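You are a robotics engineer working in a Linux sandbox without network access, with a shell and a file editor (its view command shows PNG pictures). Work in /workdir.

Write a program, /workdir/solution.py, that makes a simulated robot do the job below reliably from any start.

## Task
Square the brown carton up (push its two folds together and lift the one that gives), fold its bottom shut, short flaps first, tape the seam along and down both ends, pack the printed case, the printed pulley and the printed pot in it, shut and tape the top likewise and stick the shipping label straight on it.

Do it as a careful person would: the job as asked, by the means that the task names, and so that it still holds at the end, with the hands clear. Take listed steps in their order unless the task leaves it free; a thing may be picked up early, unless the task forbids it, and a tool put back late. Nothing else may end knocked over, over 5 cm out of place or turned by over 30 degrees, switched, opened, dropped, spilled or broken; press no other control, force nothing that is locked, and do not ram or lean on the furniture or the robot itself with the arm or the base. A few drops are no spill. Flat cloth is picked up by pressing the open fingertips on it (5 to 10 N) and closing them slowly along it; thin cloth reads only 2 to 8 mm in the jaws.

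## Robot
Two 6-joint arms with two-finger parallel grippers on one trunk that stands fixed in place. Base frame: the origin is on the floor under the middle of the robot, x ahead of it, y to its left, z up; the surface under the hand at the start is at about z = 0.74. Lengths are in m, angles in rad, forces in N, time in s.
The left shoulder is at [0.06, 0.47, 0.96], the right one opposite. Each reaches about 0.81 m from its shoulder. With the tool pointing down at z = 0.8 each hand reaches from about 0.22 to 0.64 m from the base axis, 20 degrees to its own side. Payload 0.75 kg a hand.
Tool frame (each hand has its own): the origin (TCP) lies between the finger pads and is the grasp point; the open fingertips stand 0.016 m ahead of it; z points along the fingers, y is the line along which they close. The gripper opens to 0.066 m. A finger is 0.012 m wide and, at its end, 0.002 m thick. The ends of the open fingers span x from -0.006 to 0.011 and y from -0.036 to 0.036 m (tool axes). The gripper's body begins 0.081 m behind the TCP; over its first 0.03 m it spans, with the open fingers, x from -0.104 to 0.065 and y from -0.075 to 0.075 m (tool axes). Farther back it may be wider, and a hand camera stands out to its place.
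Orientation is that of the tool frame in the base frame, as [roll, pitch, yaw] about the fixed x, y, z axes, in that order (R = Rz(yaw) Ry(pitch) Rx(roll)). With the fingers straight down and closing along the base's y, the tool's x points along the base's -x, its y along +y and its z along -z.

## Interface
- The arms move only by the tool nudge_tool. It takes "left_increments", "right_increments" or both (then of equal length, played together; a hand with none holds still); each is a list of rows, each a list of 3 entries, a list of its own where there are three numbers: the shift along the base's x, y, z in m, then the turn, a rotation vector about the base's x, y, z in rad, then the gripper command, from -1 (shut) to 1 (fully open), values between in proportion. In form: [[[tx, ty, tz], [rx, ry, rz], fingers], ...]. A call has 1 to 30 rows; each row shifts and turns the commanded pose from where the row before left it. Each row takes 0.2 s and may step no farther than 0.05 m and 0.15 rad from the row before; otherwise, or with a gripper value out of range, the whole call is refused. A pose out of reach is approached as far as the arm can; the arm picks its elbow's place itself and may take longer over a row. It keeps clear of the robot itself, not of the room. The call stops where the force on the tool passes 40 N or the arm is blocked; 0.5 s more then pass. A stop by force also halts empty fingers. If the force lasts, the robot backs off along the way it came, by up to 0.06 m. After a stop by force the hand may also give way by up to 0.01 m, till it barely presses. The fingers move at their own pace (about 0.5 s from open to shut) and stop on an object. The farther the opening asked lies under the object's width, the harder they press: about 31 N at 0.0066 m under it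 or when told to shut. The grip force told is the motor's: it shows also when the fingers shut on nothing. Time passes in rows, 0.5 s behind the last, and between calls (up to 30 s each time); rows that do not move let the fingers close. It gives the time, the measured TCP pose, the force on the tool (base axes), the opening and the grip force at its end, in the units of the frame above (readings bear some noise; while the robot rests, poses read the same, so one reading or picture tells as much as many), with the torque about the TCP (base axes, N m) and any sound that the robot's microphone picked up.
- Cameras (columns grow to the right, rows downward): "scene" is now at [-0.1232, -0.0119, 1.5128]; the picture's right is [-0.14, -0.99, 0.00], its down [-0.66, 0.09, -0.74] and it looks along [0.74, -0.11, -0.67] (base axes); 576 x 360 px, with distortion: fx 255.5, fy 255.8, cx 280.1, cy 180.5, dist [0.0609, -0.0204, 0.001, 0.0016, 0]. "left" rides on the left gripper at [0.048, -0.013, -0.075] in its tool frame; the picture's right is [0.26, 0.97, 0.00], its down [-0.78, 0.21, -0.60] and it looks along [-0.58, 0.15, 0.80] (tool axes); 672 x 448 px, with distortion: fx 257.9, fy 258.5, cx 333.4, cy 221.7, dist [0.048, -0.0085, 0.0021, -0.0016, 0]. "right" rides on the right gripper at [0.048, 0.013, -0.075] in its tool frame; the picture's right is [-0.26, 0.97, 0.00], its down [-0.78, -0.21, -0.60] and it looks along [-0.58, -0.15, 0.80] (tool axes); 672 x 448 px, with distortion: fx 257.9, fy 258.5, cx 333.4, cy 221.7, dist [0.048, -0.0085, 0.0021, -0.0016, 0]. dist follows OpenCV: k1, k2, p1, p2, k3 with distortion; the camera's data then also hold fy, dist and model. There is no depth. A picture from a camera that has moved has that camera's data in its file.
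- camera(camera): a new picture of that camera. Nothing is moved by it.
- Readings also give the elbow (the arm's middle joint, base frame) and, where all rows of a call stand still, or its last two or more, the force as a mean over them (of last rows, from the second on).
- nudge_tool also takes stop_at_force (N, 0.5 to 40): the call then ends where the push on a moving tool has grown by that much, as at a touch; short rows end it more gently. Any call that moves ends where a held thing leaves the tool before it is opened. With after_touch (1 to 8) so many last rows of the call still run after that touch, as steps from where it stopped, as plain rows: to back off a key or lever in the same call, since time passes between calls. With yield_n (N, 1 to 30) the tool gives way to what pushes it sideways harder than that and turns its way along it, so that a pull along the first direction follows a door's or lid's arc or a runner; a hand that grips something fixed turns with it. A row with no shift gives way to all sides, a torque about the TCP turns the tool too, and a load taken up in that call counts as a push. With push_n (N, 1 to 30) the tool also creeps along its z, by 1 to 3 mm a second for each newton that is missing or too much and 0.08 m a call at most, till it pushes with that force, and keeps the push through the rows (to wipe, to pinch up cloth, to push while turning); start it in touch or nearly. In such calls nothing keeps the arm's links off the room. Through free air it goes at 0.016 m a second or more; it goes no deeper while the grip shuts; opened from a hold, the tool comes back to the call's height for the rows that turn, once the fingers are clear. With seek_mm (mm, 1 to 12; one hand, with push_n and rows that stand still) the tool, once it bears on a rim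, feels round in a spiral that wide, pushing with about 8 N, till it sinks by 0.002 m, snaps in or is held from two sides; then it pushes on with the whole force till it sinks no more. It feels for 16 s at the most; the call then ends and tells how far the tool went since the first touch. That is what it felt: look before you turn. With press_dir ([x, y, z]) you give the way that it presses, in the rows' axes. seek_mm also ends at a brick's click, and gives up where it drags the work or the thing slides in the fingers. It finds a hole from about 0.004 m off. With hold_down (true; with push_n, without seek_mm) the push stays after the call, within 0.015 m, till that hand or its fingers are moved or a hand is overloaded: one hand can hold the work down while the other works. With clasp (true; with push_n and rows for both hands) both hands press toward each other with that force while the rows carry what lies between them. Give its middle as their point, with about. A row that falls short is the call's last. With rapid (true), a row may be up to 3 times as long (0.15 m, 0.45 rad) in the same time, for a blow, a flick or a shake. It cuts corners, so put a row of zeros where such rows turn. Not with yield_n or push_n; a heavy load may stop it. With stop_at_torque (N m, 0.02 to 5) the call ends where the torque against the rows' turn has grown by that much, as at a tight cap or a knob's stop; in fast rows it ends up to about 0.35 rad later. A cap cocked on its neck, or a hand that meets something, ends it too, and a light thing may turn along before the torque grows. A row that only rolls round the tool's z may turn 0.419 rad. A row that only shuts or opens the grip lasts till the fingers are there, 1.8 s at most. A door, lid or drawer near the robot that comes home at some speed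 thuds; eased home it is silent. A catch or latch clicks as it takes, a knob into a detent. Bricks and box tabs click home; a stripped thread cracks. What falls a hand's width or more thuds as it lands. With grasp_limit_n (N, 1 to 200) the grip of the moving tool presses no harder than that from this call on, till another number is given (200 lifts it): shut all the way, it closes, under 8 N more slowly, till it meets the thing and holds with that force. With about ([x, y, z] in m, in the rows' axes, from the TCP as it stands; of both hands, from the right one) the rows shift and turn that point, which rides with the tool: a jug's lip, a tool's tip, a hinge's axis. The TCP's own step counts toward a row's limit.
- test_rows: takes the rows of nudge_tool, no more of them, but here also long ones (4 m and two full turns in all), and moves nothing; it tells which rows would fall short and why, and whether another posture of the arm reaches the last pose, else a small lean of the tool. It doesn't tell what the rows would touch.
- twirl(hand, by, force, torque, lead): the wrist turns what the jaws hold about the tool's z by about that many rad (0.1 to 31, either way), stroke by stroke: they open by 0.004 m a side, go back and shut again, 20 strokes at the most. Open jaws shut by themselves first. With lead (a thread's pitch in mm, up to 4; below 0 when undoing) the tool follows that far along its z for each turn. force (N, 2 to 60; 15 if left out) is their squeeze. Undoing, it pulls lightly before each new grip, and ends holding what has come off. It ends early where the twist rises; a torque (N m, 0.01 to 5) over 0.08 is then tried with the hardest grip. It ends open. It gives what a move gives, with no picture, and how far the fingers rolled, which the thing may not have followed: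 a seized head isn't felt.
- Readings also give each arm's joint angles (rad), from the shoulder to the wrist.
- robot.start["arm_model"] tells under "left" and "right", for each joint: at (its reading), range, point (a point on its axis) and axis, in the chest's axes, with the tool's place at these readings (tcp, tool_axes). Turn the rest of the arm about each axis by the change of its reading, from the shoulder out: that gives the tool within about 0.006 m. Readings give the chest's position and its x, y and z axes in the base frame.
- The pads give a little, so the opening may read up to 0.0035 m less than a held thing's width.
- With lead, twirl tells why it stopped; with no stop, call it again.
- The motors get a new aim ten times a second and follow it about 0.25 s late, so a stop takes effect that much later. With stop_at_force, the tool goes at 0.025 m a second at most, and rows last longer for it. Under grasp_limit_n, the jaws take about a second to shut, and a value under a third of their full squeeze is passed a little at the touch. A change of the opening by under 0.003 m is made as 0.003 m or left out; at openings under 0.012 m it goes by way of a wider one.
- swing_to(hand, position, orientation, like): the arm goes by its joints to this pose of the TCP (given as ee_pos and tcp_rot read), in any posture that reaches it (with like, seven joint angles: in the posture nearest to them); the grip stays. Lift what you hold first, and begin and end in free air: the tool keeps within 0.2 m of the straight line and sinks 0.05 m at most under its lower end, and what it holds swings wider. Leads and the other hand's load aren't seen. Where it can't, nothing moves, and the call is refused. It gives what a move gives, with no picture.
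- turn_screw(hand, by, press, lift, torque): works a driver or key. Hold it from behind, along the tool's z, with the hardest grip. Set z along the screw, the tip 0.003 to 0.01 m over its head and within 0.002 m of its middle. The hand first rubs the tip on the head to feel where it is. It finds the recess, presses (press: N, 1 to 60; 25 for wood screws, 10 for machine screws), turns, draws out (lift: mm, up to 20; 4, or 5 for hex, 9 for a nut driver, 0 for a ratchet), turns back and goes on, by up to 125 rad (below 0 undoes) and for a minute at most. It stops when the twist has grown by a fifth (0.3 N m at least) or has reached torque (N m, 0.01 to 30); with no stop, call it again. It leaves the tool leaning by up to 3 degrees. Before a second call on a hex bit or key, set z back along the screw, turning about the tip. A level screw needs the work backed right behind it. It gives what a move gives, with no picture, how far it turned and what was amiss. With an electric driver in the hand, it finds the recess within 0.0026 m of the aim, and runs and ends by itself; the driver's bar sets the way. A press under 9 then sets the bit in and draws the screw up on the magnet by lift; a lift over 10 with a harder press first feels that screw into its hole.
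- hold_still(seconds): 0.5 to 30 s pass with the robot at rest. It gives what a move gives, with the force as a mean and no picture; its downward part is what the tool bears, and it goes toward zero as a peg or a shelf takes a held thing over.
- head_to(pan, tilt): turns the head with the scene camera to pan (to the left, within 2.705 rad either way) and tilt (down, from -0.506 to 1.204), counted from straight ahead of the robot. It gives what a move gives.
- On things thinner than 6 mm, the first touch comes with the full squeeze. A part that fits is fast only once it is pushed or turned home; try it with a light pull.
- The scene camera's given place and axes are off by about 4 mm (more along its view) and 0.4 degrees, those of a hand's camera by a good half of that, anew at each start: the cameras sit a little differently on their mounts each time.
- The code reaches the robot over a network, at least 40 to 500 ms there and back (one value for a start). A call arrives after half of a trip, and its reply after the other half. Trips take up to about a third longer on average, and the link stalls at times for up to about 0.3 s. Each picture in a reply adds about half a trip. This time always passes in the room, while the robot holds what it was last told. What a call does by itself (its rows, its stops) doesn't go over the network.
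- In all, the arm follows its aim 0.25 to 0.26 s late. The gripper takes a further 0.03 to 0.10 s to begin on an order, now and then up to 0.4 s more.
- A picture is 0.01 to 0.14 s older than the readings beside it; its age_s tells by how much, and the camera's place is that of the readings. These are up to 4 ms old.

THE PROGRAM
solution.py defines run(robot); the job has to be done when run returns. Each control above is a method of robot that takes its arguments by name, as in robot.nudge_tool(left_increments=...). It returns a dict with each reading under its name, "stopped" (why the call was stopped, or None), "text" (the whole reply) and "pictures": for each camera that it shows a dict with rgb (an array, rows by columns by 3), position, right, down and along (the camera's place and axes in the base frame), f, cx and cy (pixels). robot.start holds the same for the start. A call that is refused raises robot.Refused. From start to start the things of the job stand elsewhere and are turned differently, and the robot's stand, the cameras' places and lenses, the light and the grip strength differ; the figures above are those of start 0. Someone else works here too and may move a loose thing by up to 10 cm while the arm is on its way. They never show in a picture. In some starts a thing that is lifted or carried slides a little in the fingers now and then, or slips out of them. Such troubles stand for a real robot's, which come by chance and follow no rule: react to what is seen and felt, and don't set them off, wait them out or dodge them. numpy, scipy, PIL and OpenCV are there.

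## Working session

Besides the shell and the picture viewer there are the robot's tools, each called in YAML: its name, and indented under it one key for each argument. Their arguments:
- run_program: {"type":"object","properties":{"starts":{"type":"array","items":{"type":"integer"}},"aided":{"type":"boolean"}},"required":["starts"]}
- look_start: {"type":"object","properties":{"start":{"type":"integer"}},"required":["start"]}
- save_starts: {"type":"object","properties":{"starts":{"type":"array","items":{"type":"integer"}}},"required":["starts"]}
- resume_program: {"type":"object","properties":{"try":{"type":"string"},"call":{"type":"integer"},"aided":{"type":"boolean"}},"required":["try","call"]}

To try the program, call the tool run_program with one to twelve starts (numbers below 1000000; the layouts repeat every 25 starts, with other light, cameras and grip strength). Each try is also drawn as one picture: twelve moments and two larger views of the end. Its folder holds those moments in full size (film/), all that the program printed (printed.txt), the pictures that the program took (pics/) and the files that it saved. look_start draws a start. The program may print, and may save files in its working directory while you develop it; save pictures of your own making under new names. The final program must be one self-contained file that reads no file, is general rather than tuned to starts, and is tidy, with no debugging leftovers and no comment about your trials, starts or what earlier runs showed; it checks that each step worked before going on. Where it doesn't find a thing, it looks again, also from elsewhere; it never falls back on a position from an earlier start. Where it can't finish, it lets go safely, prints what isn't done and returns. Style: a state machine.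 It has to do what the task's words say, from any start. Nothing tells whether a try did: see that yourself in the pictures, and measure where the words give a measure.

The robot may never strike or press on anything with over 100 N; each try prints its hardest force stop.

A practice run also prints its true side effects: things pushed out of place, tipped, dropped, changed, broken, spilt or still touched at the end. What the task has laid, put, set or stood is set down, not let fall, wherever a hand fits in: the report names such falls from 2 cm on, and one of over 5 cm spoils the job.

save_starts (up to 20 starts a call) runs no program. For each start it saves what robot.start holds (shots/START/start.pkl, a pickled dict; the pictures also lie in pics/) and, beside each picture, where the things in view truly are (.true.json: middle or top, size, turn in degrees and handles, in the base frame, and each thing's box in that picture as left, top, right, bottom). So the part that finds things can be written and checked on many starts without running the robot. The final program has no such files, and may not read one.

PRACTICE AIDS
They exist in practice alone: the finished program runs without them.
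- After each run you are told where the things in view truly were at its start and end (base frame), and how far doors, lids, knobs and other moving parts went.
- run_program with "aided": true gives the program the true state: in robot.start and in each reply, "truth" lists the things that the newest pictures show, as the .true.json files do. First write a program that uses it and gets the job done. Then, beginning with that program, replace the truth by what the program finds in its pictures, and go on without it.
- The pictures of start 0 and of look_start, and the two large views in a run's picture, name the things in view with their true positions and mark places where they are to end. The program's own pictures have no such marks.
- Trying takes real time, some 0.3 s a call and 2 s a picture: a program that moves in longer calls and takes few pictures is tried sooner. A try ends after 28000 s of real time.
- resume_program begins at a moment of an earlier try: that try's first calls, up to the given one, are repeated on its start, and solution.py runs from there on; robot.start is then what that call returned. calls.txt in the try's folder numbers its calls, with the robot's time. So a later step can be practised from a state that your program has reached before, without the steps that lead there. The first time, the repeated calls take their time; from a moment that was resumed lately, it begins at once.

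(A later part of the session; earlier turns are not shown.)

View /tmp/m.png

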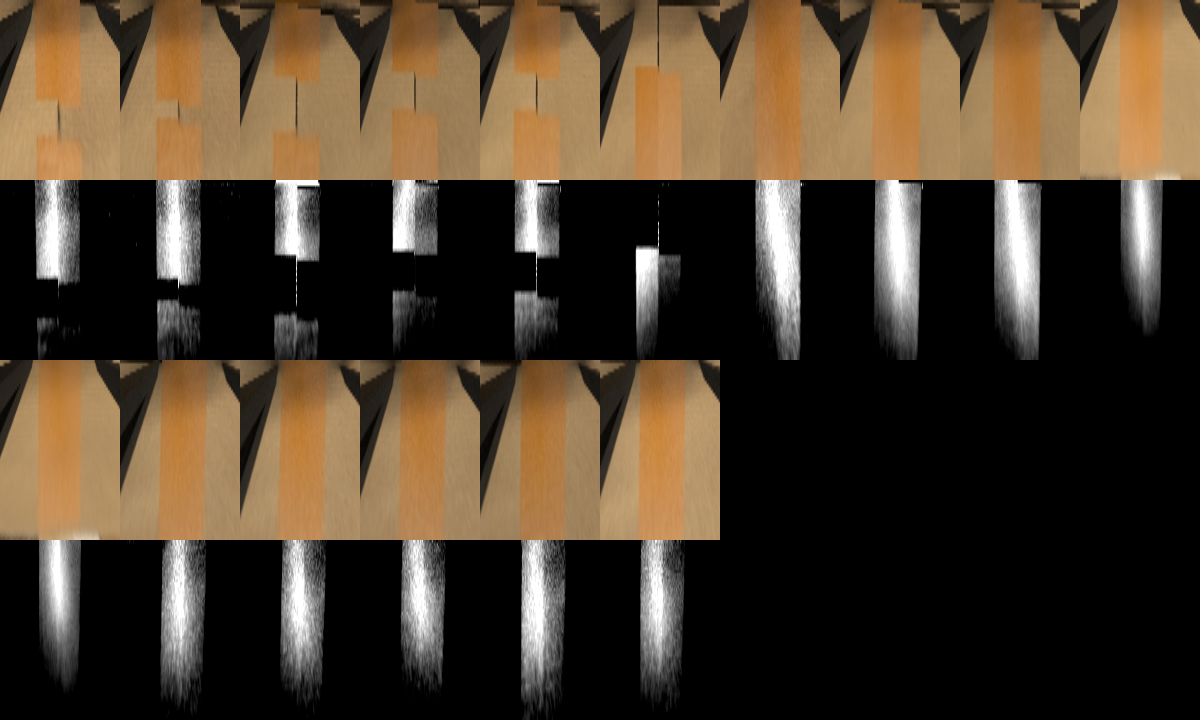

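```bash
cd /workdir; wc -l src/*; cat src/h_job.py
```

```text
    88 src/a_base.py
   336 src/b_arm.py
   137 src/c_view.py
   158 src/d_carton.py
   169 src/e_things.py
    52 src/f_room.py
   316 src/g_paths.py
   803 src/h_job.py
  2059 total


# ---------------------------------------------------------------- the job

# Camera place, the point on the table it looks at (y toward the hand's own side), and roll.
SURVEY = (((0.30, 0.38, 1.08), (0.42, 0.36), 0.0), ((0.44, 0.38, 1.05), (0.55, 0.32), -0.3),
          ((0.44, 0.24, 1.08), (0.44, 0.34), 0.8), ((0.48, 0.32, 1.06), (0.50, 0.18), -1.3),
          ((0.47, 0.17, 1.06), (0.62, 0.08), -0.4), ((0.41, 0.12, 1.06), (0.45, -0.12), -1.3),
          ((0.28, 0.14, 1.07), (0.38, 0.10), 0.1), ((0.30, 0.24, 1.10), (0.55, 0.16), -0.1))


class Job:
    def __init__(self, robot):
        self.body = Body(robot)
        self.room = Room()
        self.carton = None
        self.parts = {}
        self.gun = self.gun_home = self.hold = self.label = None
        self.taped = 0                  # how many of the carton's ends are taped shut
        self.creased = False            # whether the short flaps of its open end are known to stay down
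        self.bound_for = None           # where the carton was last to go
        self.carries = None             # the name of the part in the left hand
        self.unpacked, self.slot_side = list(SLOTS), 1

    def survey(self):
        body = self.body
        for h in HANDS:
            body.swing(h, body.arms[h].resting())
        body.take(body.robot.head_to(pan=0, tilt=0.85))
        views = []
        for stops in zip(SURVEY, SURVEY[4:] + SURVEY[:4]):
            body.go(**{h: surveying(h, *stop) for h, stop in zip(HANDS, stops)})
            views += [(h, body.picture(h)) for h in HANDS]
        body.rest()
        scene = body.picture("scene")
        for camera in HANDS + ("scene",):
            body.gains[camera] = balance([view for h, view in views + [("scene", scene)] if h == camera])
        counts = calibrate(body.arms, views)
        rough, strength = find_flat_carton(scene)
        self.carton, fine = locate([view for _, view in views], rough, 0.018, 3)
        R = about_z(self.carton.yaw - rough.yaw)
        body.head = scene.p, scene.R = self.carton.centre + R @ (scene.p - rough.centre), R @ scene.R
        self.note("survey", counts, strength, fine, self.carton.centre - rough.centre)
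        self.room.front, back = table_limits(scene)
        self.room.put("leaflet", vec(back + 0.1, 0, 0), 0, (0.2, 1.2), 1.0)
        self.note_things(scene)
        return "place_flat"

    def note_things(self, scene):
        """Notes where the things stand that the hands and the carton must keep clear of."""
        room = self.room
        self.gun = find_gun(scene) or self.gun
        if self.gun:
            middle, yaw = self.gun
            room.put("gun handle", middle + about_z(yaw) @ HANDLE, yaw, (0.125, 0.03), TABLE + 0.045)
            room.put("gun roll", middle + about_z(yaw) @ HUB, yaw, (0.1, 0.1), TABLE + 0.058)
            room.put("gun roller", middle + about_z(yaw) @ ROLLER, yaw, (0.04, 0.04), TABLE + 0.058)
        middle, yaw, score = find_feeder(scene)
        self.note("feeder", middle, score, None)
        if score > 0.75:
            self.label = middle, yaw
            room.put("feeder", middle + 0.026 * heading(yaw), yaw, (0.12, 0.12), FEEDER_TOP)
            room.put("label", middle, yaw, LABEL_SIZE, FEEDER_TOP)
        row = [found[0] for found in (find_part(scene, name) for name in PART_SIZES) if found]
        if len(row) == 3 and "board" not in room.boxes:
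            room.put("board", np.mean(row, 0), bearing(row[0] - row[2]), (0.3, 0.13), PART_FOOT)
        for name in self.unpacked:
            self.see_part(scene, name)

    def see_part(self, view, name):
        found = find_part(view, name)
        if found and "board" in self.room.boxes and not self.room.covers("board", found[0]):
            found = find_part(view, name, TABLE)
        if found and self.carton.up > 0 and self.room.beside(self.carton).covers("carton", found[0]):
            return None
        if found:
            self.parts[name] = foot, yaw = found
            self.room.put(name, foot, yaw, PART_SIZES[name], foot[2] + PART_SIZES[name][2])
        return found

    def reach(self, moves, shifts=np.zeros((1, 3)), most=1.0):
        """1 where the arms can follow these (hand, path) pairs with ease, below 0 where not at all."""
        ease = np.full(len(shifts), most)
        for hand, path in moves:
            left = ease > -0.3
            ease[left] = np.minimum(ease[left], self.body.arms[hand].margins(path, shifts[left]).max(0) / 0.2)
        return ease

    def choose_place(self, plan, near, yaws, options=(None,), check=lambda carton: 1):
        """The best place for a piece of work, as near to a given one as is easy: (carton, option, ease)."""
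        places = grid(vec(0.44, -0.02, 0), X, Y, (0.24, 0.36), 0.01).reshape(-1, 3)
        found = []
        for yaw, (rank, option) in itertools.product([near.yaw, *rad(yaws)], enumerate(options)):
            carton = near.but(yaw=yaw)
            points, moves = plan(carton, option)
            away = np.vstack([places - near.foot * LEVEL, np.zeros(3)])
            on_table = (points[:, 0].min() + np.ptp(points[:, 0]) / 4 + away[:, 0] - self.room.front) / 0.03
            ease = np.minimum(self.reach(moves, away, 2.0), on_table)
            away, ease = away[ease > -0.25], ease[ease > -0.25]
            points = np.vstack([points] + [gripper_points(path) for _, path in moves])
            ease = np.minimum(ease, self.room.clearance(points, away) / 0.015)
            way = norm(away, axis=1) + 0.15 * abs(wrap(yaw - near.yaw))
            price = 1.5 * way + 0.55 * (near is self.carton) * (way > 0) + 0.03 * rank - 0.1 * np.clip(ease - 1, 0, 1)
            ease = np.minimum(ease, 1)
            found += [(ease[k], price[k], carton.centre + away[k], yaw, option) for k in np.flatnonzero(ease > -0.4)]
        best, most = None, -np.inf
        for ease, price, place, yaw, option in sorted(found, key=lambda f: f[1] - f[0])[:400]:
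            if ease - price > most:
                carton = near.but(place=place, yaw=yaw)
                ease = min(ease, check(carton))
                if ease > -0.4 and ease - price > most:
                    best, most = (carton, option, ease), ease - price
        if not best:
            raise Failed("there is no place for the carton within reach")
        return best

    def drag_way(self, goal):
        """The places that the carton passes on its way to a goal, and the ease of that way."""
        now = self.carton
        if self.is_at(goal):
            return [], 1
        ways, paths = [], towing_paths if now.up and self.taped <= (now.up > 0) else drag_paths
        for aside in (np.zeros(3), -0.03 * X, 0.04 * Y - 0.02 * X, 0.04 * Y, -0.03 * Y):
            stops = [now.but(place=now.centre + (goal.centre - now.centre) * f + aside * min(1, 4 * f, 4 - 4 * f),
                             yaw=now.yaw + wrap(goal.yaw - now.yaw) * f) for f in np.linspace(0, 1, 9)]
            ease = min(1, self.room.clearance(np.vstack([c.outline() for c in stops[1:]])) / 0.01 + 0.7)
            ways.append((stops, min(ease, *self.reach(paths(stops).items())) if ease > 0 else ease))
            if ways[-1][1] >= 1:
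                break
        return strongest(ways)

    def plan_opening(self):
        """A place to open the carton, and how far it may slide there."""
        return self.choose_place(opening, self.carton, np.arange(-125, -80, 6), (0.1, 0.07, 0.13),
                                 lambda flat: self.drag_way(flat)[1])

    def plan_closing(self, near, check):
        return self.choose_place(closing, near, np.arange(-45, -9, 5), check=check)

    def plan_packing(self, near, check=lambda carton: 1):
        return self.choose_place(packing, near, np.arange(-65, 0, 10), (1, -1), lambda carton: min(
            check(carton), *(self.pick_way(name, carton)[1] + 0.5 for name in self.unpacked)))

    def pick_way(self, name, carton):
        """The best way for the left hand to lean at a part, as (direction, degrees), and its ease."""
        place, yaw = self.parts[name]
        if name != "case":
            yaw = bearing(from_shoulder("left", place))
        room = self.room.beside(carton)
        best = None, -np.inf
        for angle, lean in itertools.product((0, 180) if name == "case" else (0, 30, -30, 60, -60, 90, -90), (25, 15, 35)):
            way, price = (heading(yaw + rad(angle)), lean), abs(lean - 25) / 30
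            if 1 - price > best[1]:
                path = picking_path(name, place, *way, self.slot_side)
                ease = min(room.clearance(gripper_points(path), but=(name, "board")) / 0.01,
                           *self.reach([("left", path)]))
                best = strongest([best, (way, ease - price)])
        return best

    def plan_labelling(self):
        """The way to take the label, as (grasp, pitch), and a place for the carton that suits it."""
        def ease(way, room):
            points = gripper_points(densify(peeling_path(self.label, *way)))
            return min(room.clearance(points, but=("label", "feeder", "leaflet")), points[:, 2].min() - TABLE) / 0.015

        def worth(way):
            free = min(ease(way, self.room), *self.reach([("right", peeling_path(self.label, *way))]))
            stays = min(ease(way, self.room.beside(self.carton)), *self.reach(labelling(self.carton, way[0])[1]))
            return free + 0.4 * max(stays, 0) - 0.01 * way[1] - 0.003 * abs(way[0][0] - 25)

        way = max(itertools.product(itertools.product((15, 25, 35, 45), (1, -1)), (18, 25, 33, 42)), key=worth)
        return way, self.choose_place(
            labelling, self.carton, np.arange(-40, 11, 10), way[:1],
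            lambda carton: min(ease(way, self.room.beside(carton)), self.drag_way(carton)[1]))[0]

    def see_carton(self, *guesses, shears=(0,), enough=0.34):
        """Finds the carton, shaped like one of the guesses: near them, else farther off."""
        views, found = [self.body.picture("scene")], []
        for reach, swing in ((0.035, 10), (0.14, 40)):
            found += [locate(views, guess, reach, swing, shears) for guess in guesses or [self.carton]]
            carton, strength = strongest(found)
            self.note("see", carton, strength)
            if strength > enough:
                break
        if strength < 0.34:
            raise Failed("the carton is not to be seen as it should be")
        self.carton, self.bound_for = carton, None
        return carton

    def check_carton(self):
        """A last look, past the hands, before they close in."""
        views = [self.body.picture("scene")]
        near, strength = locate(views, self.carton, 0.009, 4)
        self.note("check", near.centre - self.carton.centre, deg(near.yaw - self.carton.yaw), strength)
        if strength < 0.4:
            far, more = locate(views, self.carton, 0.12, 30)
            self.note("far", far.centre - self.carton.centre, deg(far.yaw - self.carton.yaw), more)
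            if more > strength + 0.04:
                self.carton = far
                raise Failed("the carton has been moved")

    def drag(self, goal):
        """Slides the flat or the sealed carton to a place, under the fingertips of both hands."""
        body, stops = self.body, self.drag_way(goal)[0]
        above, on = drag_paths(stops, 0.028), drag_paths(stops, -0.009)
        body.go(grip=dict(left=-1, right=-1), **{h: [shifted(above[h][0], 0.06 * Z)] + on[h] for h in HANDS})
        body.move(**{h: above[h][0] for h in HANDS})
        body.settle(*HANDS)
        self.check_carton()
        body.move(**{h: on[h][0] for h in HANDS}, step=0.012)
        body.move(**on, step=0.012)
        body.move(**{h: above[h][-1] for h in HANDS})
        body.rest()
        self.see_carton(goal, stops[0])

    def place_flat(self):
        goal, self.slide, ease = self.plan_opening()
        self.note("goal", goal, self.slide, ease)
        if self.is_at(goal):
            return "open_up"
        self.drag(goal)
        return "open_up" if self.is_at(goal, 0.012) else "place_flat"

    def is_at(self, goal, within=1e-6):
        return norm(goal.centre - self.carton.centre) + 0.1 * abs(wrap(goal.yaw - self.carton.yaw)) < within

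    def open_up(self):
        """Pushes the folds together, lifts the right one, and goes well past square, for the card springs back."""
        body, arm, u, slide = self.body, self.body.arms["right"], self.carton.u, self.slide
        carton = self.carton.but(place=self.carton.centre - 0.012 * u)
        rise = dict(left=0.0, right=0.0)

        def poses(hand, *stages):
            return [shifted(fold_poses(carton, slide, *stage)[hand], rise[hand] * Z) for stage in stages]

        def height(hand, stage):
            return (body.where(hand)[0] - poses(hand, stage)[0][0])[2]

        now = carton.shear
        body.go(grip=dict(left=0.2, right=0.2), **dict(opening(carton, slide)[1][:2]))
        body.move(left=poses("left", (now, 0, 0.025)), right=poses("right", (now, 0.04, 0.025)))
        body.settle(*HANDS)
        self.check_carton()
        body.move(left=poses("left", (now, 0, 0.004)), right=poses("right", (now, 0.04)), step=0.006)
        body.touch(*HANDS[:1 + (now < 8)])
        rise["left"] = height("left", (now,))
        feel(self, "touch")
        rise["right"] = height("right", (now,)) + 0.004 if now < 8 else 0
        change = 0.0
        for attempt in range(8):
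            for gap in (0.03, 0.022, 0.014, 0.008)[attempt > 0:]:
                body.move(right=poses("right", (now, gap)), step=0.005)
                feel(self, gap, ["right"])
                arm.trim = arm.trim + 0.5 * (arm.goal - arm.q) * (gap > 0.01)
            body.move(right=poses("right", (now, -0.002)), step=0.008)
            feel(self, "in")
            if now > 15:
                break
            body.press(left=5 * u - 2 * Z, right=-11 * u)
            flat = self.span()
            feel(self, "press")
            body.move(right=poses("right", (10,), (20,)) + [shifted(poses("right", (30,))[0], -slide / 6 * u)],
                      step=0.008, push=dict(right=-9 * u))
            given = flat - self.span()
            feel(self, "given %.4f" % given)
            if 0.006 < given < 0.024:
                break
            # pushed too low, the carton rises flat; too high, the fingers slip over its fold
            body.move(right=poses("right", (7, 0, 0.003)), step=0.012)
            body.move(right=poses("right", (now, 0.025, 0.012)), step=0.012, push=dict(right=0 * u))
            need = 1 if given < 0.006 else -1
            change = need * (0.001 if need * change < 0 else 0.002)
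            rise["right"] += change
        else:
            raise Failed("the carton does not give")
        rise["left"] += 0.001
        body.move(left=poses("left", (30,)), right=poses("right", (30,)), push=dict(left=7 * u))
< truncated lines 288-507 >
...= aside + (self.steer + veer) * (place[0] - start[0])
        return "tape_second_half"

    def tape_second_half(self):
        """The left hand makes way, and the roller goes on to the near end and down it."""
        body, carton = self.body, self.carton
        path = beside_path(carton)
        body.move(left=path[0], push=dict(left=0 * Z))
        body.move(left=path[1:-1], grip=dict(left=-1))
        body.move(left=path[-1], step=0.012, push=dict(left=-14 * Z))
        for along, lean in ((0.05, 22), (0.06, 36), (0.07, 47), (0.08, 47)):
            level = self.roll(along, 0.012, lean, 0.5, 8)[2]
        follow = self.lack[2]
        for along in np.arange(0.09, END + 0.045, 0.007):
            self.lack[2] = follow
            if self.roll(along, 0.012, 47, 0.5, 8)[2] < level - 0.006:
                break
        else:
            raise Failed("the roller does not go over the far edge")
        self.lack[::2], self.steer = 0, 0.0
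        self.roll(END + 0.02, -0.024, 47)
        self.roll(END + 0.016, -0.024, 47)
        self.roll(END + 0.012, -0.024, 47, -2.5)
        # pressed on and on, the gun would twist out of the fingers
        least, force = self.lack[0] - 0.003, np.clip(body.squeeze("right") / 8, 2.5, 4)
        for height in (-0.022, -0.014, -0.03, -0.044):
            self.roll(END + 0.012, height, 47, -force)
            self.lack[0] = max(self.lack[0], least)
        self.roll(END + 0.03, -0.044, 47)
        body.move(right=[self.hold.pose(carton, *stage) for stage in TAPE_WAY[-2:]], step=0.015)
        gshow(self, "off")
        return "put_gun"

    def put_gun(self):
        body, arm = self.body, self.body.arms["right"]
        self.back_off("left")
        path = gun_path(self.gun_home, self.roll_side, self.hold.pivot)
        body.move(right=swung(path[-1], self.hold.pose(self.carton, (-0.12, 0, 0.06), 10), self.roll_side)[::-1])
        for pose in path[-2:1:-1]:
            body.move(right=pose, step=0.012)
            arm.load = max(0, arm.load[0] - 1), self.hold.middle
        body.grip(right=1)
        self.hold, self.gun_home = None, None
        body.move(right=path[1::-1])
        return "check_tape"

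    def check_tape(self):
        """Looks whether the tape runs all along the seam and down both ends."""
        body, carton = self.body, self.carton
        looks = [looking(carton.lid + about_z(carton.yaw) @ vec(along, across, height), carton.lid + END * carton.u,
                         carton.yaw + roll)
                 for along, across, height, roll in itertools.product((0.22, 0.2), (-0.17, -0.21), (0.13, 0.16), (1.8, 1.3))]
        body.go(right=self.easiest("right", looks))
        far = body.picture("right")
        body.rest("right")
        carton = self.see_carton(*(carton.folded(90, angle) for angle in (90, 70, 45)))
        scene = body.picture("scene")
        self.note_things(scene)
        down = np.outer((0.012, 0.03), Z)
        strip = np.hstack([tape_on(view, points, carton.n) for view, points in (
            (far, carton.lid + END * carton.u - down),
            (scene, carton.lid + np.outer(np.linspace(0.1, -0.1, 12), carton.u)),
            (scene, carton.lid - END * carton.u - down))])
        self.note("tape", strip / 10)
        if strip.min() < 0.06:
            return "fold_long"
        self.taped, self.creased = self.taped + 1, False
        return "turn_over" if carton.up < 0 else "place_shut"

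    def span(self):
        """Distance between the fingertips of the two hands."""
        (p, R), (q, S) = map(self.body.where, HANDS)
        return norm(p + R @ TIP - q - S @ TIP)

    def turn_over(self):
        body = self.body
        start = self.choose_place(clasp, self.carton, np.arange(-40, 11, 5), check=lambda c: self.drag_way(c)[1] + 0.5)[0]
        self.note("goal", start)
        if not self.is_at(start):
            self.drag(start)
            return "turn_over"
        goal = self.plan_packing(Carton((0.39, 0.03), rad(-30), 1, 180 - start.shear, start.flaps))[0]
        goal = self.choose_place(clasp, goal, np.arange(-40, 11, 5),
                                 check=lambda c: min(self.reach(turning_paths(start, c).items())))[0]
        self.note("goal", goal)
        paths = turning_paths(start, goal)
        body.go(grip=dict(left=1, right=1), **paths)
        body.move(**{h: paths[h][1] for h in HANDS})
        body.settle(*HANDS)
        self.check_carton()
        body.move(**{h: paths[h][2] for h in HANDS}, step=0.01)
        self.bound_for, spans = goal, []
        for middle, A, lean in turning_frames(start, goal):
            body.move(**clasping(middle, A, lean), step=0.015, angle=0.08,
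                      push={h: -9 * side(h) * A[:, 1] for h in HANDS})
            cshow(self, lean)
            spans.append(self.span())
            if spans[-1] < max(0.135, spans[0] - 0.014):
                raise Failed("the carton has slipped from the hands")
        self.carton = goal
        body.move(**{h: paths[h][-2] for h in HANDS}, step=0.006, push={h: 0 * Z for h in HANDS})
        body.move(**{h: paths[h][-1] for h in HANDS})
        body.rest()
        self.see_carton(shears=(-4, 0, 4))
        return "place_open"

    def seek_part(self):
        return "pick_part" if self.see_part(self.body.picture("scene"), self.unpacked[0]) else "check_part"

    def pick_part(self):
        body, name = self.body, self.unpacked[0]
        way = self.pick_way(name, self.carton)[0]
        body.go(grip=dict(left=OPENING[name]), left=picking_path(name, self.parts[name][0], *way, self.slot_side))
        for attempt in range(6):
            was = self.parts[name][0]
            path = picking_path(name, was, *way, self.slot_side)
            body.move(left=path[1 + (attempt > 0)])
            body.settle("left")
            found = self.see_part(body.picture("left"), name)
            self.note(name, found and found[0] - was, found and deg(found[1]), way, body.robot.T["printed " + name]["centre"], body.robot.T["printed " + name]["yaw"], None)
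            if not found or norm(found[0] - was) > (0.015 if attempt else 0.04):
                raise Failed("the %s is not under the hand" % name)
            if attempt and norm(found[0] - was) < 0.005:
                break
            if name == "case":
                way = heading(bearing(way[0]) + wrap(found[1] - bearing(way[0]), np.pi)), way[1]
        body.move(left=path[3], step=0.01)
        body.grip(left=-1)
        self.note("width", body.width("left"), None)
        if not GRASPED[name][0] < body.width("left") < GRASPED[name][1]:
            raise Failed("the %s is not in the fingers" % name)
        self.carries = name
        body.move(left=shifted(path[3], 0.03 * Z), step=0.015)
        body.move(left=path[1::-1])
        return "put_part"

    def put_part(self):
        body, name = self.body, self.carries
        path = packing_path(self.see_carton(), name, self.slot_side)
        body.go(left=path)
        body.settle("left")
        self.check_carton()
        body.move(left=path[1:], step=0.015)
        self.note(body.width("left"), body.lag("left"))
        body.grip(left=-0.4 if name == "pot" else 1)
        self.carries = None
        body.move(left=path[-2::-1], step=0.02)
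        return "check_part"

    def check_part(self):
        """Looks into the carton. If the part is not there, looks for it all round."""
        body, name, carton = self.body, self.unpacked[0], self.carton
        body.go(left=self.easiest("left", [
            looking(carton.foot + 0.27 * Z - 0.03 * heading(carton.yaw + roll), carton.foot, carton.yaw + roll)
            for roll in (0, -0.5, -1.0, -1.5)]))
        view = body.picture("left")
        inside = grid(carton.foot + 0.02 * Z, carton.u, carton.n, (0.22, 0.15), 0.002)
        area = view.sample(inside, coloured(view, name).astype(np.float32)).sum() * 0.002 ** 2
        self.note(name, area * 1e4, body.robot.T["printed " + name])
        if area > 0.0005:
            self.unpacked.remove(name)
            self.room.boxes.pop(name, None)
            body.rest("left")
            self.see_carton()
            return "seek_part" if self.unpacked else "place_open"
        for stop in SURVEY:
            body.go(left=surveying("left", *stop))
            if self.see_part(body.picture("left"), name):
                return "pick_part"
        raise Failed("the %s is nowhere to be seen" % name)

    def easiest(self, hand, poses):
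        return max(poses, key=lambda pose: self.reach([(hand, [pose])])[0])

    def place_shut(self):
        """Slides the sealed carton to where it is out of the way to the label, and both hands reach its lid."""
        self.peeling, goal = self.plan_labelling()
        self.note("goal", goal, self.peeling)
        if self.is_at(goal):
            return "take_label"
        self.drag(goal)
        return "take_label" if self.is_at(goal, 0.012) else "place_shut"

    def take_label(self):
        """Pinches the end that stands out over the feeder, and draws the label off."""
        body = self.body
        before = find_label(body.picture("scene"), *self.label)
        middle, yaw = self.label
        body.go(right=looking(middle - 0.1 * heading(yaw) + 0.17 * Z, middle, yaw))
        *self.label, score = find_label(body.picture("right"), *self.label)
        self.note("label", self.label[0], deg(self.label[1]), score, before[2], body.robot.T["shipping label"], None)
        if score < 0.45:
            raise Failed("the label is not on its feeder")
        path = peeling_path(self.label, *self.peeling)
        body.go(grip=dict(right=0), right=path)
        body.move(right=path[1])
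        body.settle("right")
        after = find_label(body.picture("scene"), *self.label)
        self.note("again", after[0] - before[0], after[2], None)
        if norm(after[0] - before[0]) > 0.008:
            raise Failed("the feeder has been moved")
        body.move(right=path[2], step=0.012)
        body.grip(right=-1)
        body.move(right=path[3:], step=0.012)
        self.carries = "label"
        return "lay_label"

    def lay_label(self):
        """Sets the label straight over the lid, lays it down, and holds its far end while the fingers draw out."""
        body, grasp = self.body, self.peeling[0]
        middle, yaw = place = label_place(self.see_carton())
        strokes = smoothing_path(self.carton)
        body.go(right=laying_path(place, grasp))
        for _ in range(3):
            body.move(right=laying_path(place, grasp)[1])
            body.settle("right")
            seen, way, score = find_label(body.picture("scene"), middle + 0.099 * Z, yaw, 0.025, 25, 13)
            self.note("hangs", seen - middle, deg(way - yaw), score, body.robot.T["shipping label"], deg(yaw), None)
            if score < 0.2:
                self.carries = None
                raise Failed("the label is not in the fingers")
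            if abs(way - yaw) < rad(2.5) and norm((seen - middle)[:2]) < 0.008:
                break
            place = middle + about_z(yaw - way) @ ((place[0] - seen) * LEVEL), place[1] + yaw - way
        path = laying_path(place, grasp)
        body.go(grip=dict(left=0), left=strokes)
        body.move(right=path[2], step=0.015)
        body.settle("right")
        self.check_carton()
        body.move(right=path[3:6], step=0.008)
        body.move(left=strokes[1])
        body.move(left=strokes[2], step=0.01, push=dict(left=-9 * Z))
        body.grip(right=-0.7)
        self.carries = None
        body.move(right=path[6], step=0.008)
        body.move(right=path[7])
        body.rest("right")
        return "smooth_label"

    def smooth_label(self):
        body = self.body
        strokes = smoothing_path(self.carton)
        body.move(left=strokes[3:-2], step=0.008)
        body.move(left=strokes[-2], push=dict(left=0 * Z))
        body.move(left=strokes[-1])
        body.rest("left")
        middle, yaw = label_place(self.see_carton())
        seen, way, score = find_label(body.picture("scene"), middle, yaw, 0.03, 20)
        self.note("label", seen - middle, deg(way - yaw), score, body.robot.T["shipping label"])
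        if score < 0.3 or abs(way - yaw) > rad(8):
            print("Not done: the label does not lie straight on the lid.")
        return None

    def back_off(self, hand):
        """Lifts an empty hand off whatever it touches, and takes it to its resting place."""
        body, arm = self.body, self.body.arms[hand]
        p, R = body.goal(hand)
        up, inward = max(0.05, self.carton.top + 0.04 - p[2]) * Z, -from_shoulder(hand, p)
        for path in ([(p + 0.03 * Z, R), (p + up + back * inward, R)] for back in (0, 0.03, 0.08)):
            if arm.follow(densify([(p, R)] + path))[1] > -0.1:
                body.move(**{hand: path[0]}, push={hand: 0 * Z}, step=0.012)
                body.move(**{hand: path[1]})
                break
        arm.push = np.zeros(3)
        body.rest(hand)

    def recover(self):
        """After a step has gone wrong: sees to what the hands still hold, or gets them clear."""
        body = self.body
        if self.hold and body.width("right") > 0.015:
            place = (body.goal("right")[0] + body.goal("right")[1] @ self.hold.roller - self.carton.lid) @ self.carton.track
            body.shift("right", max(0.005, 0.04 - place[2]) * Z, push=dict(right=0 * Z), step=0.012)
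            return "put_gun"
        if self.carries == "label":
            body.shift("right", 0.06 * Z)
            return "lay_label"
        if self.carries and body.width("left") > 0.6 * GRASPED[self.carries][0]:
            self.back_off("left")
            return "put_part"
        self.hold = self.carries = None
        body.arms["right"].load = 0.0, TIP
        body.grip(**{h: max(body.arms[h].grip, min(1, body.width(h) / 0.033 - 0.5)) for h in HANDS})
        for h in HANDS:
            self.back_off(h)
        return "take_stock"

    def take_stock(self):
        """Looks at how things stand, and tells the step to go on from."""
        now = self.carton
        self.note_things(self.body.picture("scene"))
        if not now.up:
            guesses = [now.but(shear=shear) for shear in (2, 12, 25, 45, 65, 85)]
        elif self.taped > (now.up > 0):
            guesses = [now]
        elif self.creased:
            guesses = [now.folded(90, angle) for angle in (0, 25, 50, 75, 90)]
        else:
            guesses = [now.folded(angle, 0) for angle in (0, 30, 60, 90)]
        carton = self.see_carton(*guesses, *filter(None, [self.bound_for]), shears=(-6, 0, 6), enough=0.5)
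        if not carton.up:
            return "stand_up" if carton.shear > 68 else "open_up" if carton.shear > 8 else "place_flat"
        if self.taped > (carton.up > 0):
            return "place_shut" if carton.up > 0 else "turn_over"
        return "fold_long" if self.creased else "place_open"

    def note(self, *what):
        pass
```

```bash
cd /workdir; sed -n 280,512p src/h_job.py
```

```text
                body.move(**{h: poses(h, (shear,)) for h in HANDS}, step=0.012,
                          push=dict(left=(force + 2) * u, right=-force * u - down * Z))
                feel(self, shear)
        body.move(left=poses("left", (85, 0.03, 0.015), (85, 0.1, 0.1)), push=dict(left=0 * u))
        feel(self, "away")
        for shear in (100, 115, 125, 135):
            body.move(right=poses("right", (shear,)), step=0.012, push=dict(right=-2 * u - 3 * Z))
            feel(self, shear, ["right"])
        body.move(right=poses("right", (120,), (105,), (90,), (80, 0.01), (80, 0.03, 0.1)), step=0.015,
                  push=dict(right=0 * u))
        feel(self, "off", ["right"])
        body.rest()
        if self.see_carton(opened(carton, slide, 85), shears=(-20, -10, 0, 10)).shear < 68:
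            raise Failed("the carton has sprung back")
        return "stand_up"

    def stand_up(self):
        body = self.body
        goal = self.plan_closing(Carton((0.39, -0.06), rad(-30), -1, self.carton.shear),
                                 lambda carton: self.room.clearance(shape(carton)) / 0.015 - 1)[0]
        self.note("goal", goal)
        self.bound_for, path = goal, stand_path(self.carton, goal)
        body.go(grip=dict(left=0.6), left=path)
        body.move(left=path[1])
        body.settle("left")
        self.check_carton()
        body.move(left=path[2], step=0.015)
        body.grip(left=-1)
        feel(self, body.width("left"), ["left"])
        if body.width("left") < 0.001:
            raise Failed("the flap is not in the fingers")
        for pose in path[3:]:
            body.move(left=pose, step=0.015, angle=0.08)
            feel(self, "lift", ["left"])
        body.grip(left=0)
        self.carton = goal
        self.back_off("left")
        self.see_carton(shears=(-6, 0, 6))
        return "place_open"

    def place_open(self):
        """Tows the standing carton by a flap to where the next piece of work can be done."""
        body = self.body
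        packs = self.carton.up > 0 and self.unpacked
        goal, option, ease = (self.plan_packing if packs else self.plan_closing)(
            self.carton, lambda carton: self.drag_way(carton)[1] + 0.5)
        self.slot_side = option or self.slot_side
        stops = self.drag_way(goal)[0]
        self.note("goal", goal, ease)
        if stops:
            path = towing_paths(stops)["left"]
            body.go(grip=dict(left=1), left=[shifted(path[0], 0.075 * Z + 0.03 * self.carton.n)] + path)
            body.move(left=shifted(path[0], 0.045 * Z))
            body.settle("left")
            self.check_carton()
            body.move(left=path[0], step=0.012)
            body.grip(left=-1)
            if body.width("left") < 0.001:
                raise Failed("the flap is not in the fingers")
            body.move(left=[shifted(pose, 0.003 * Z) for pose in path], step=0.015)
            body.grip(left=0)
            self.carton = goal
            self.back_off("left")
            self.see_carton(shears=(-6, 0, 6))
            if not self.is_at(goal, 0.015):
                return "place_open"
        return "seek_part" if packs else "fold_short"

    def fold_short(self):
        """Folds the short flaps in and pinches them against their walls, so that they stay down."""
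        body = self.body
        paths = short_flap_paths(self.carton)
        body.go(grip=dict(left=1, right=1), **paths)
        body.move(**{h: paths[h][1] for h in HANDS})
        body.settle(*HANDS)
        self.check_carton()
        for k in (2, 4, 6):
            body.move(**{h: paths[h][k:k + 2] for h in HANDS}, step=0.012)
            feel(self, k)
        body.grip(left=-1, right=-1)
        feel(self, "%.4f %.4f" % (body.width("left"), body.width("right")))
        self.creased = all(0.005 < body.width(h) < 0.012 for h in HANDS)
        body.grip(left=1, right=1)
        body.move(**{h: shifted(paths[h][-1], 0.13 * Z) for h in HANDS}, step=0.015)
        if not self.creased:
            raise Failed("a short flap has not gone down")
        body.rest()
        self.see_carton(self.carton.folded(90, 0).but(shear=90), shears=(-4, 0, 4))
        return "fold_long"

    def fold_long(self):
        body = self.body
        (_, stop), (_, far), (_, near), (_, both) = long_flap_paths(self.carton)
        body.go(grip=dict(left=-1, right=1), left=far + both, right=stop + near)
        body.move(left=far[1], right=stop[1])
        body.settle(*HANDS)
        self.check_carton()
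        body.move(right=stop[2], step=0.012)
        body.move(left=far[2:4], step=0.012)
        feel(self, "far")
        body.move(left=far[4:], step=0.012, push=dict(left=-9 * Z))
        feel(self, "far")
        body.move(right=near[:2])
        body.move(right=near[2], step=0.012, push=dict(left=-12 * Z - 4 * self.carton.n))
        body.move(right=near[3], step=0.012)
        feel(self, "near")
        body.move(right=near[4:6], step=0.012, push=dict(left=-9 * Z, right=-11 * Z))
        feel(self, "near")
        body.move(left=both[0], push=dict(left=0 * Z))
        body.move(left=both[1], grip=dict(left=1))
        body.move(left=both[2], step=0.012, push=dict(left=-14 * Z))
        feel(self, "both")
        body.move(right=near[6:], push=dict(right=0 * Z))
        body.rest("right")
        feel(self, "held")
        self.see_carton(self.carton.folded(90, 90))
        return "take_gun"

    def take_gun(self):
        body, arm = self.body, self.body.arms["right"]
        self.gun = find_gun(body.picture("scene")) or self.gun
        body.go(grip=dict(right=1), right=gun_path(self.gun))
        self.roll_side = np.sign(arm.goal[5])
        for attempt in range(5):
            found = find_handle(body.picture("right"), self.gun[1])
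            self.note("gun", found and found[0] - self.gun[0], found and deg(found[1]), body.robot.T["red tape gun"]["centre"], body.robot.T["red tape gun"]["yaw"], None)
            if not found or norm(found[0] - self.gun[0]) > 0.04:
                raise Failed("the tape gun is not under the hand")
            if attempt and norm((found[0] - self.gun[0])[:2]) < 0.008:
                break
            self.gun = found
            path = gun_path(self.gun, self.roll_side)
            body.move(right=path[1])
            body.settle("right")
        self.gun_home = self.gun_home or self.gun
        body.move(right=path[2], step=0.012)
        body.grip(right=-1, squeeze=14)
        self.note("gun width", body.width("right"), body.reply["right_grasp_force"], None)
        if not 0.018 < body.width("right") < 0.04:
            raise Failed("the tape gun is not in the fingers")
        self.hold = Hold()
        for pose in path[3:]:
            arm.load = min(Hold.WEIGHT, arm.load[0] + 1.5), self.hold.middle
            body.move(right=pose, step=0.012)
            if pose is path[5]:
                body.grip(right=-1)         # the gun has turned between the pads as far as it should
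        body.move(right=swung(path[-1], self.hold.pose(self.carton, *TAPE_WAY[0]), self.roll_side))
        return "aim_gun"

    def roll(self, along, height, lean, ahead=0.0, down=0.0, step=0.008):
        """Sends the roller to a place on the track, pressing ahead or down, and gives the place it got to.

        The next step makes up for what the arm lacks, and follows the surface that it presses on.
        """
        body, carton = self.body, self.carton
        body.arms["right"].point = self.hold.roller
        aim, force = vec(along, 0, height), vec(ahead, 0, -down)
        body.move(right=self.hold.pose(carton, aim + self.lack, lean, self.steer, carton.track @ force),
                  step=step, angle=0.05, push=dict(right=carton.track @ force))
        (p, R), (q, S) = body.where("right"), body.goal("right")
        off = (p - q + (R - S) @ self.hold.roller) @ carton.track
        place = aim + self.lack + off
        self.lack = np.clip(self.lack + 0.6 * np.where(np.abs(force) > 2, off, aim - place), -0.025, 0.025)
        gshow(self, f"{mm(aim)[::2]} at{mm(place)} lack{mm(self.lack)} st{deg(self.steer):.0f}", False)
        return place

    def sight_roller(self, place, reach=0.0):
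        """How far the left hand's camera sees the roller from a place on the track, and the gun's tilt."""
        near = self.carton.lid + self.carton.track @ (place + 0.008 * X)
        seen, tilt, score = find_roller(self.body.picture("left"), self.carton, near, reach)
        self.note("sight", (seen - near) @ self.carton.track, deg(tilt), score, None)
        if score < 0.3:
            raise Failed("the tape gun's roller is not where it should be")
        return seen - near, tilt

    def aim_gun(self):
        """Looks at the seam and at the gun, and puts right what is known of both."""
        body = self.body
        self.carton, score = find_seam(body.picture("left"), self.carton)
        self.note("seam", self.carton, score)
        self.lack, self.steer = np.zeros(3), 0.0
        for _ in range(4):
            place = self.roll(-0.15, 0.035, 6)
            off, tilt = self.sight_roller(place, 0.025)
            self.hold = Hold(self.hold.pivot - deg(tilt), self.hold.roller + off @ body.where("right")[1])
            if norm(off) < 0.003 and abs(tilt) < 0.025:
                break
        if not 22 < self.hold.pivot < 56:
            raise Failed("the tape gun has slid in the fingers")
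        return "tape_first_half"

    def tape_first_half(self):
        """Up the far end, over its edge and along the seam. The roller runs like a wheel, so it is steered."""
        wall = -END - 0.012
        self.roll(-0.15, -0.038, -2, step=0.02)
        self.roll(-0.145, -0.038, -2)
        for height in (-0.038, -0.034, -0.022, -0.01):
            held = self.roll(wall, height, -2, 3.2)[0]
        follow = self.lack[0]
        for height in np.arange(-0.004, 0.035, 0.004):
            self.lack[0] = follow
            place = self.roll(wall, height, -2, 3)
            if place[0] > held + 0.008 and height > 0:
                break
        else:
            raise Failed("the roller does not come over the edge")
        self.lack[0] = 0
        self.roll(-0.1, place[2], 0, 1.5)
        self.lack[2] = 0
        place = self.roll(-0.095, 0.012, 0, 0.5, 8)
        veer, expected = 0.0, None
        for along in (-0.07, -0.035, 0, 0.035, 0.035):
            aside = self.sight_roller(vec(place[0], 0, 0.012))[0] @ self.carton.n
            if expected is not None:
                veer = np.clip(veer + 0.4 * (aside - expected) / 0.035, -0.08, 0.08)
            self.steer = np.clip(-veer - aside / (0.05 if along > place[0] + 0.015 else 0.1), -0.14, 0.14)
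            start, place = place, self.roll(along, 0.012, 4 + 100 * along * (along > -0.04), 0.5, 10)
            expected = aside + (self.steer + veer) * (place[0] - start[0])
        return "tape_second_half"

    def tape_second_half(self):
        """The left hand makes way, and the roller goes on to the near end and down it."""
        body, carton = self.body, self.carton
        path = beside_path(carton)
        body.move(left=path[0], push=dict(left=0 * Z))
        body.move(left=path[1:-1], grip=dict(left=-1))
        body.move(left=path[-1], step=0.012, push=dict(left=-14 * Z))
        for along, lean in ((0.05, 22), (0.06, 36), (0.07, 47), (0.08, 47)):
            level = self.roll(along, 0.012, lean, 0.5, 8)[2]
        follow = self.lack[2]
        for along in np.arange(0.09, END + 0.045, 0.007):
            self.lack[2] = follow
            if self.roll(along, 0.012, 47, 0.5, 8)[2] < level - 0.006:
```

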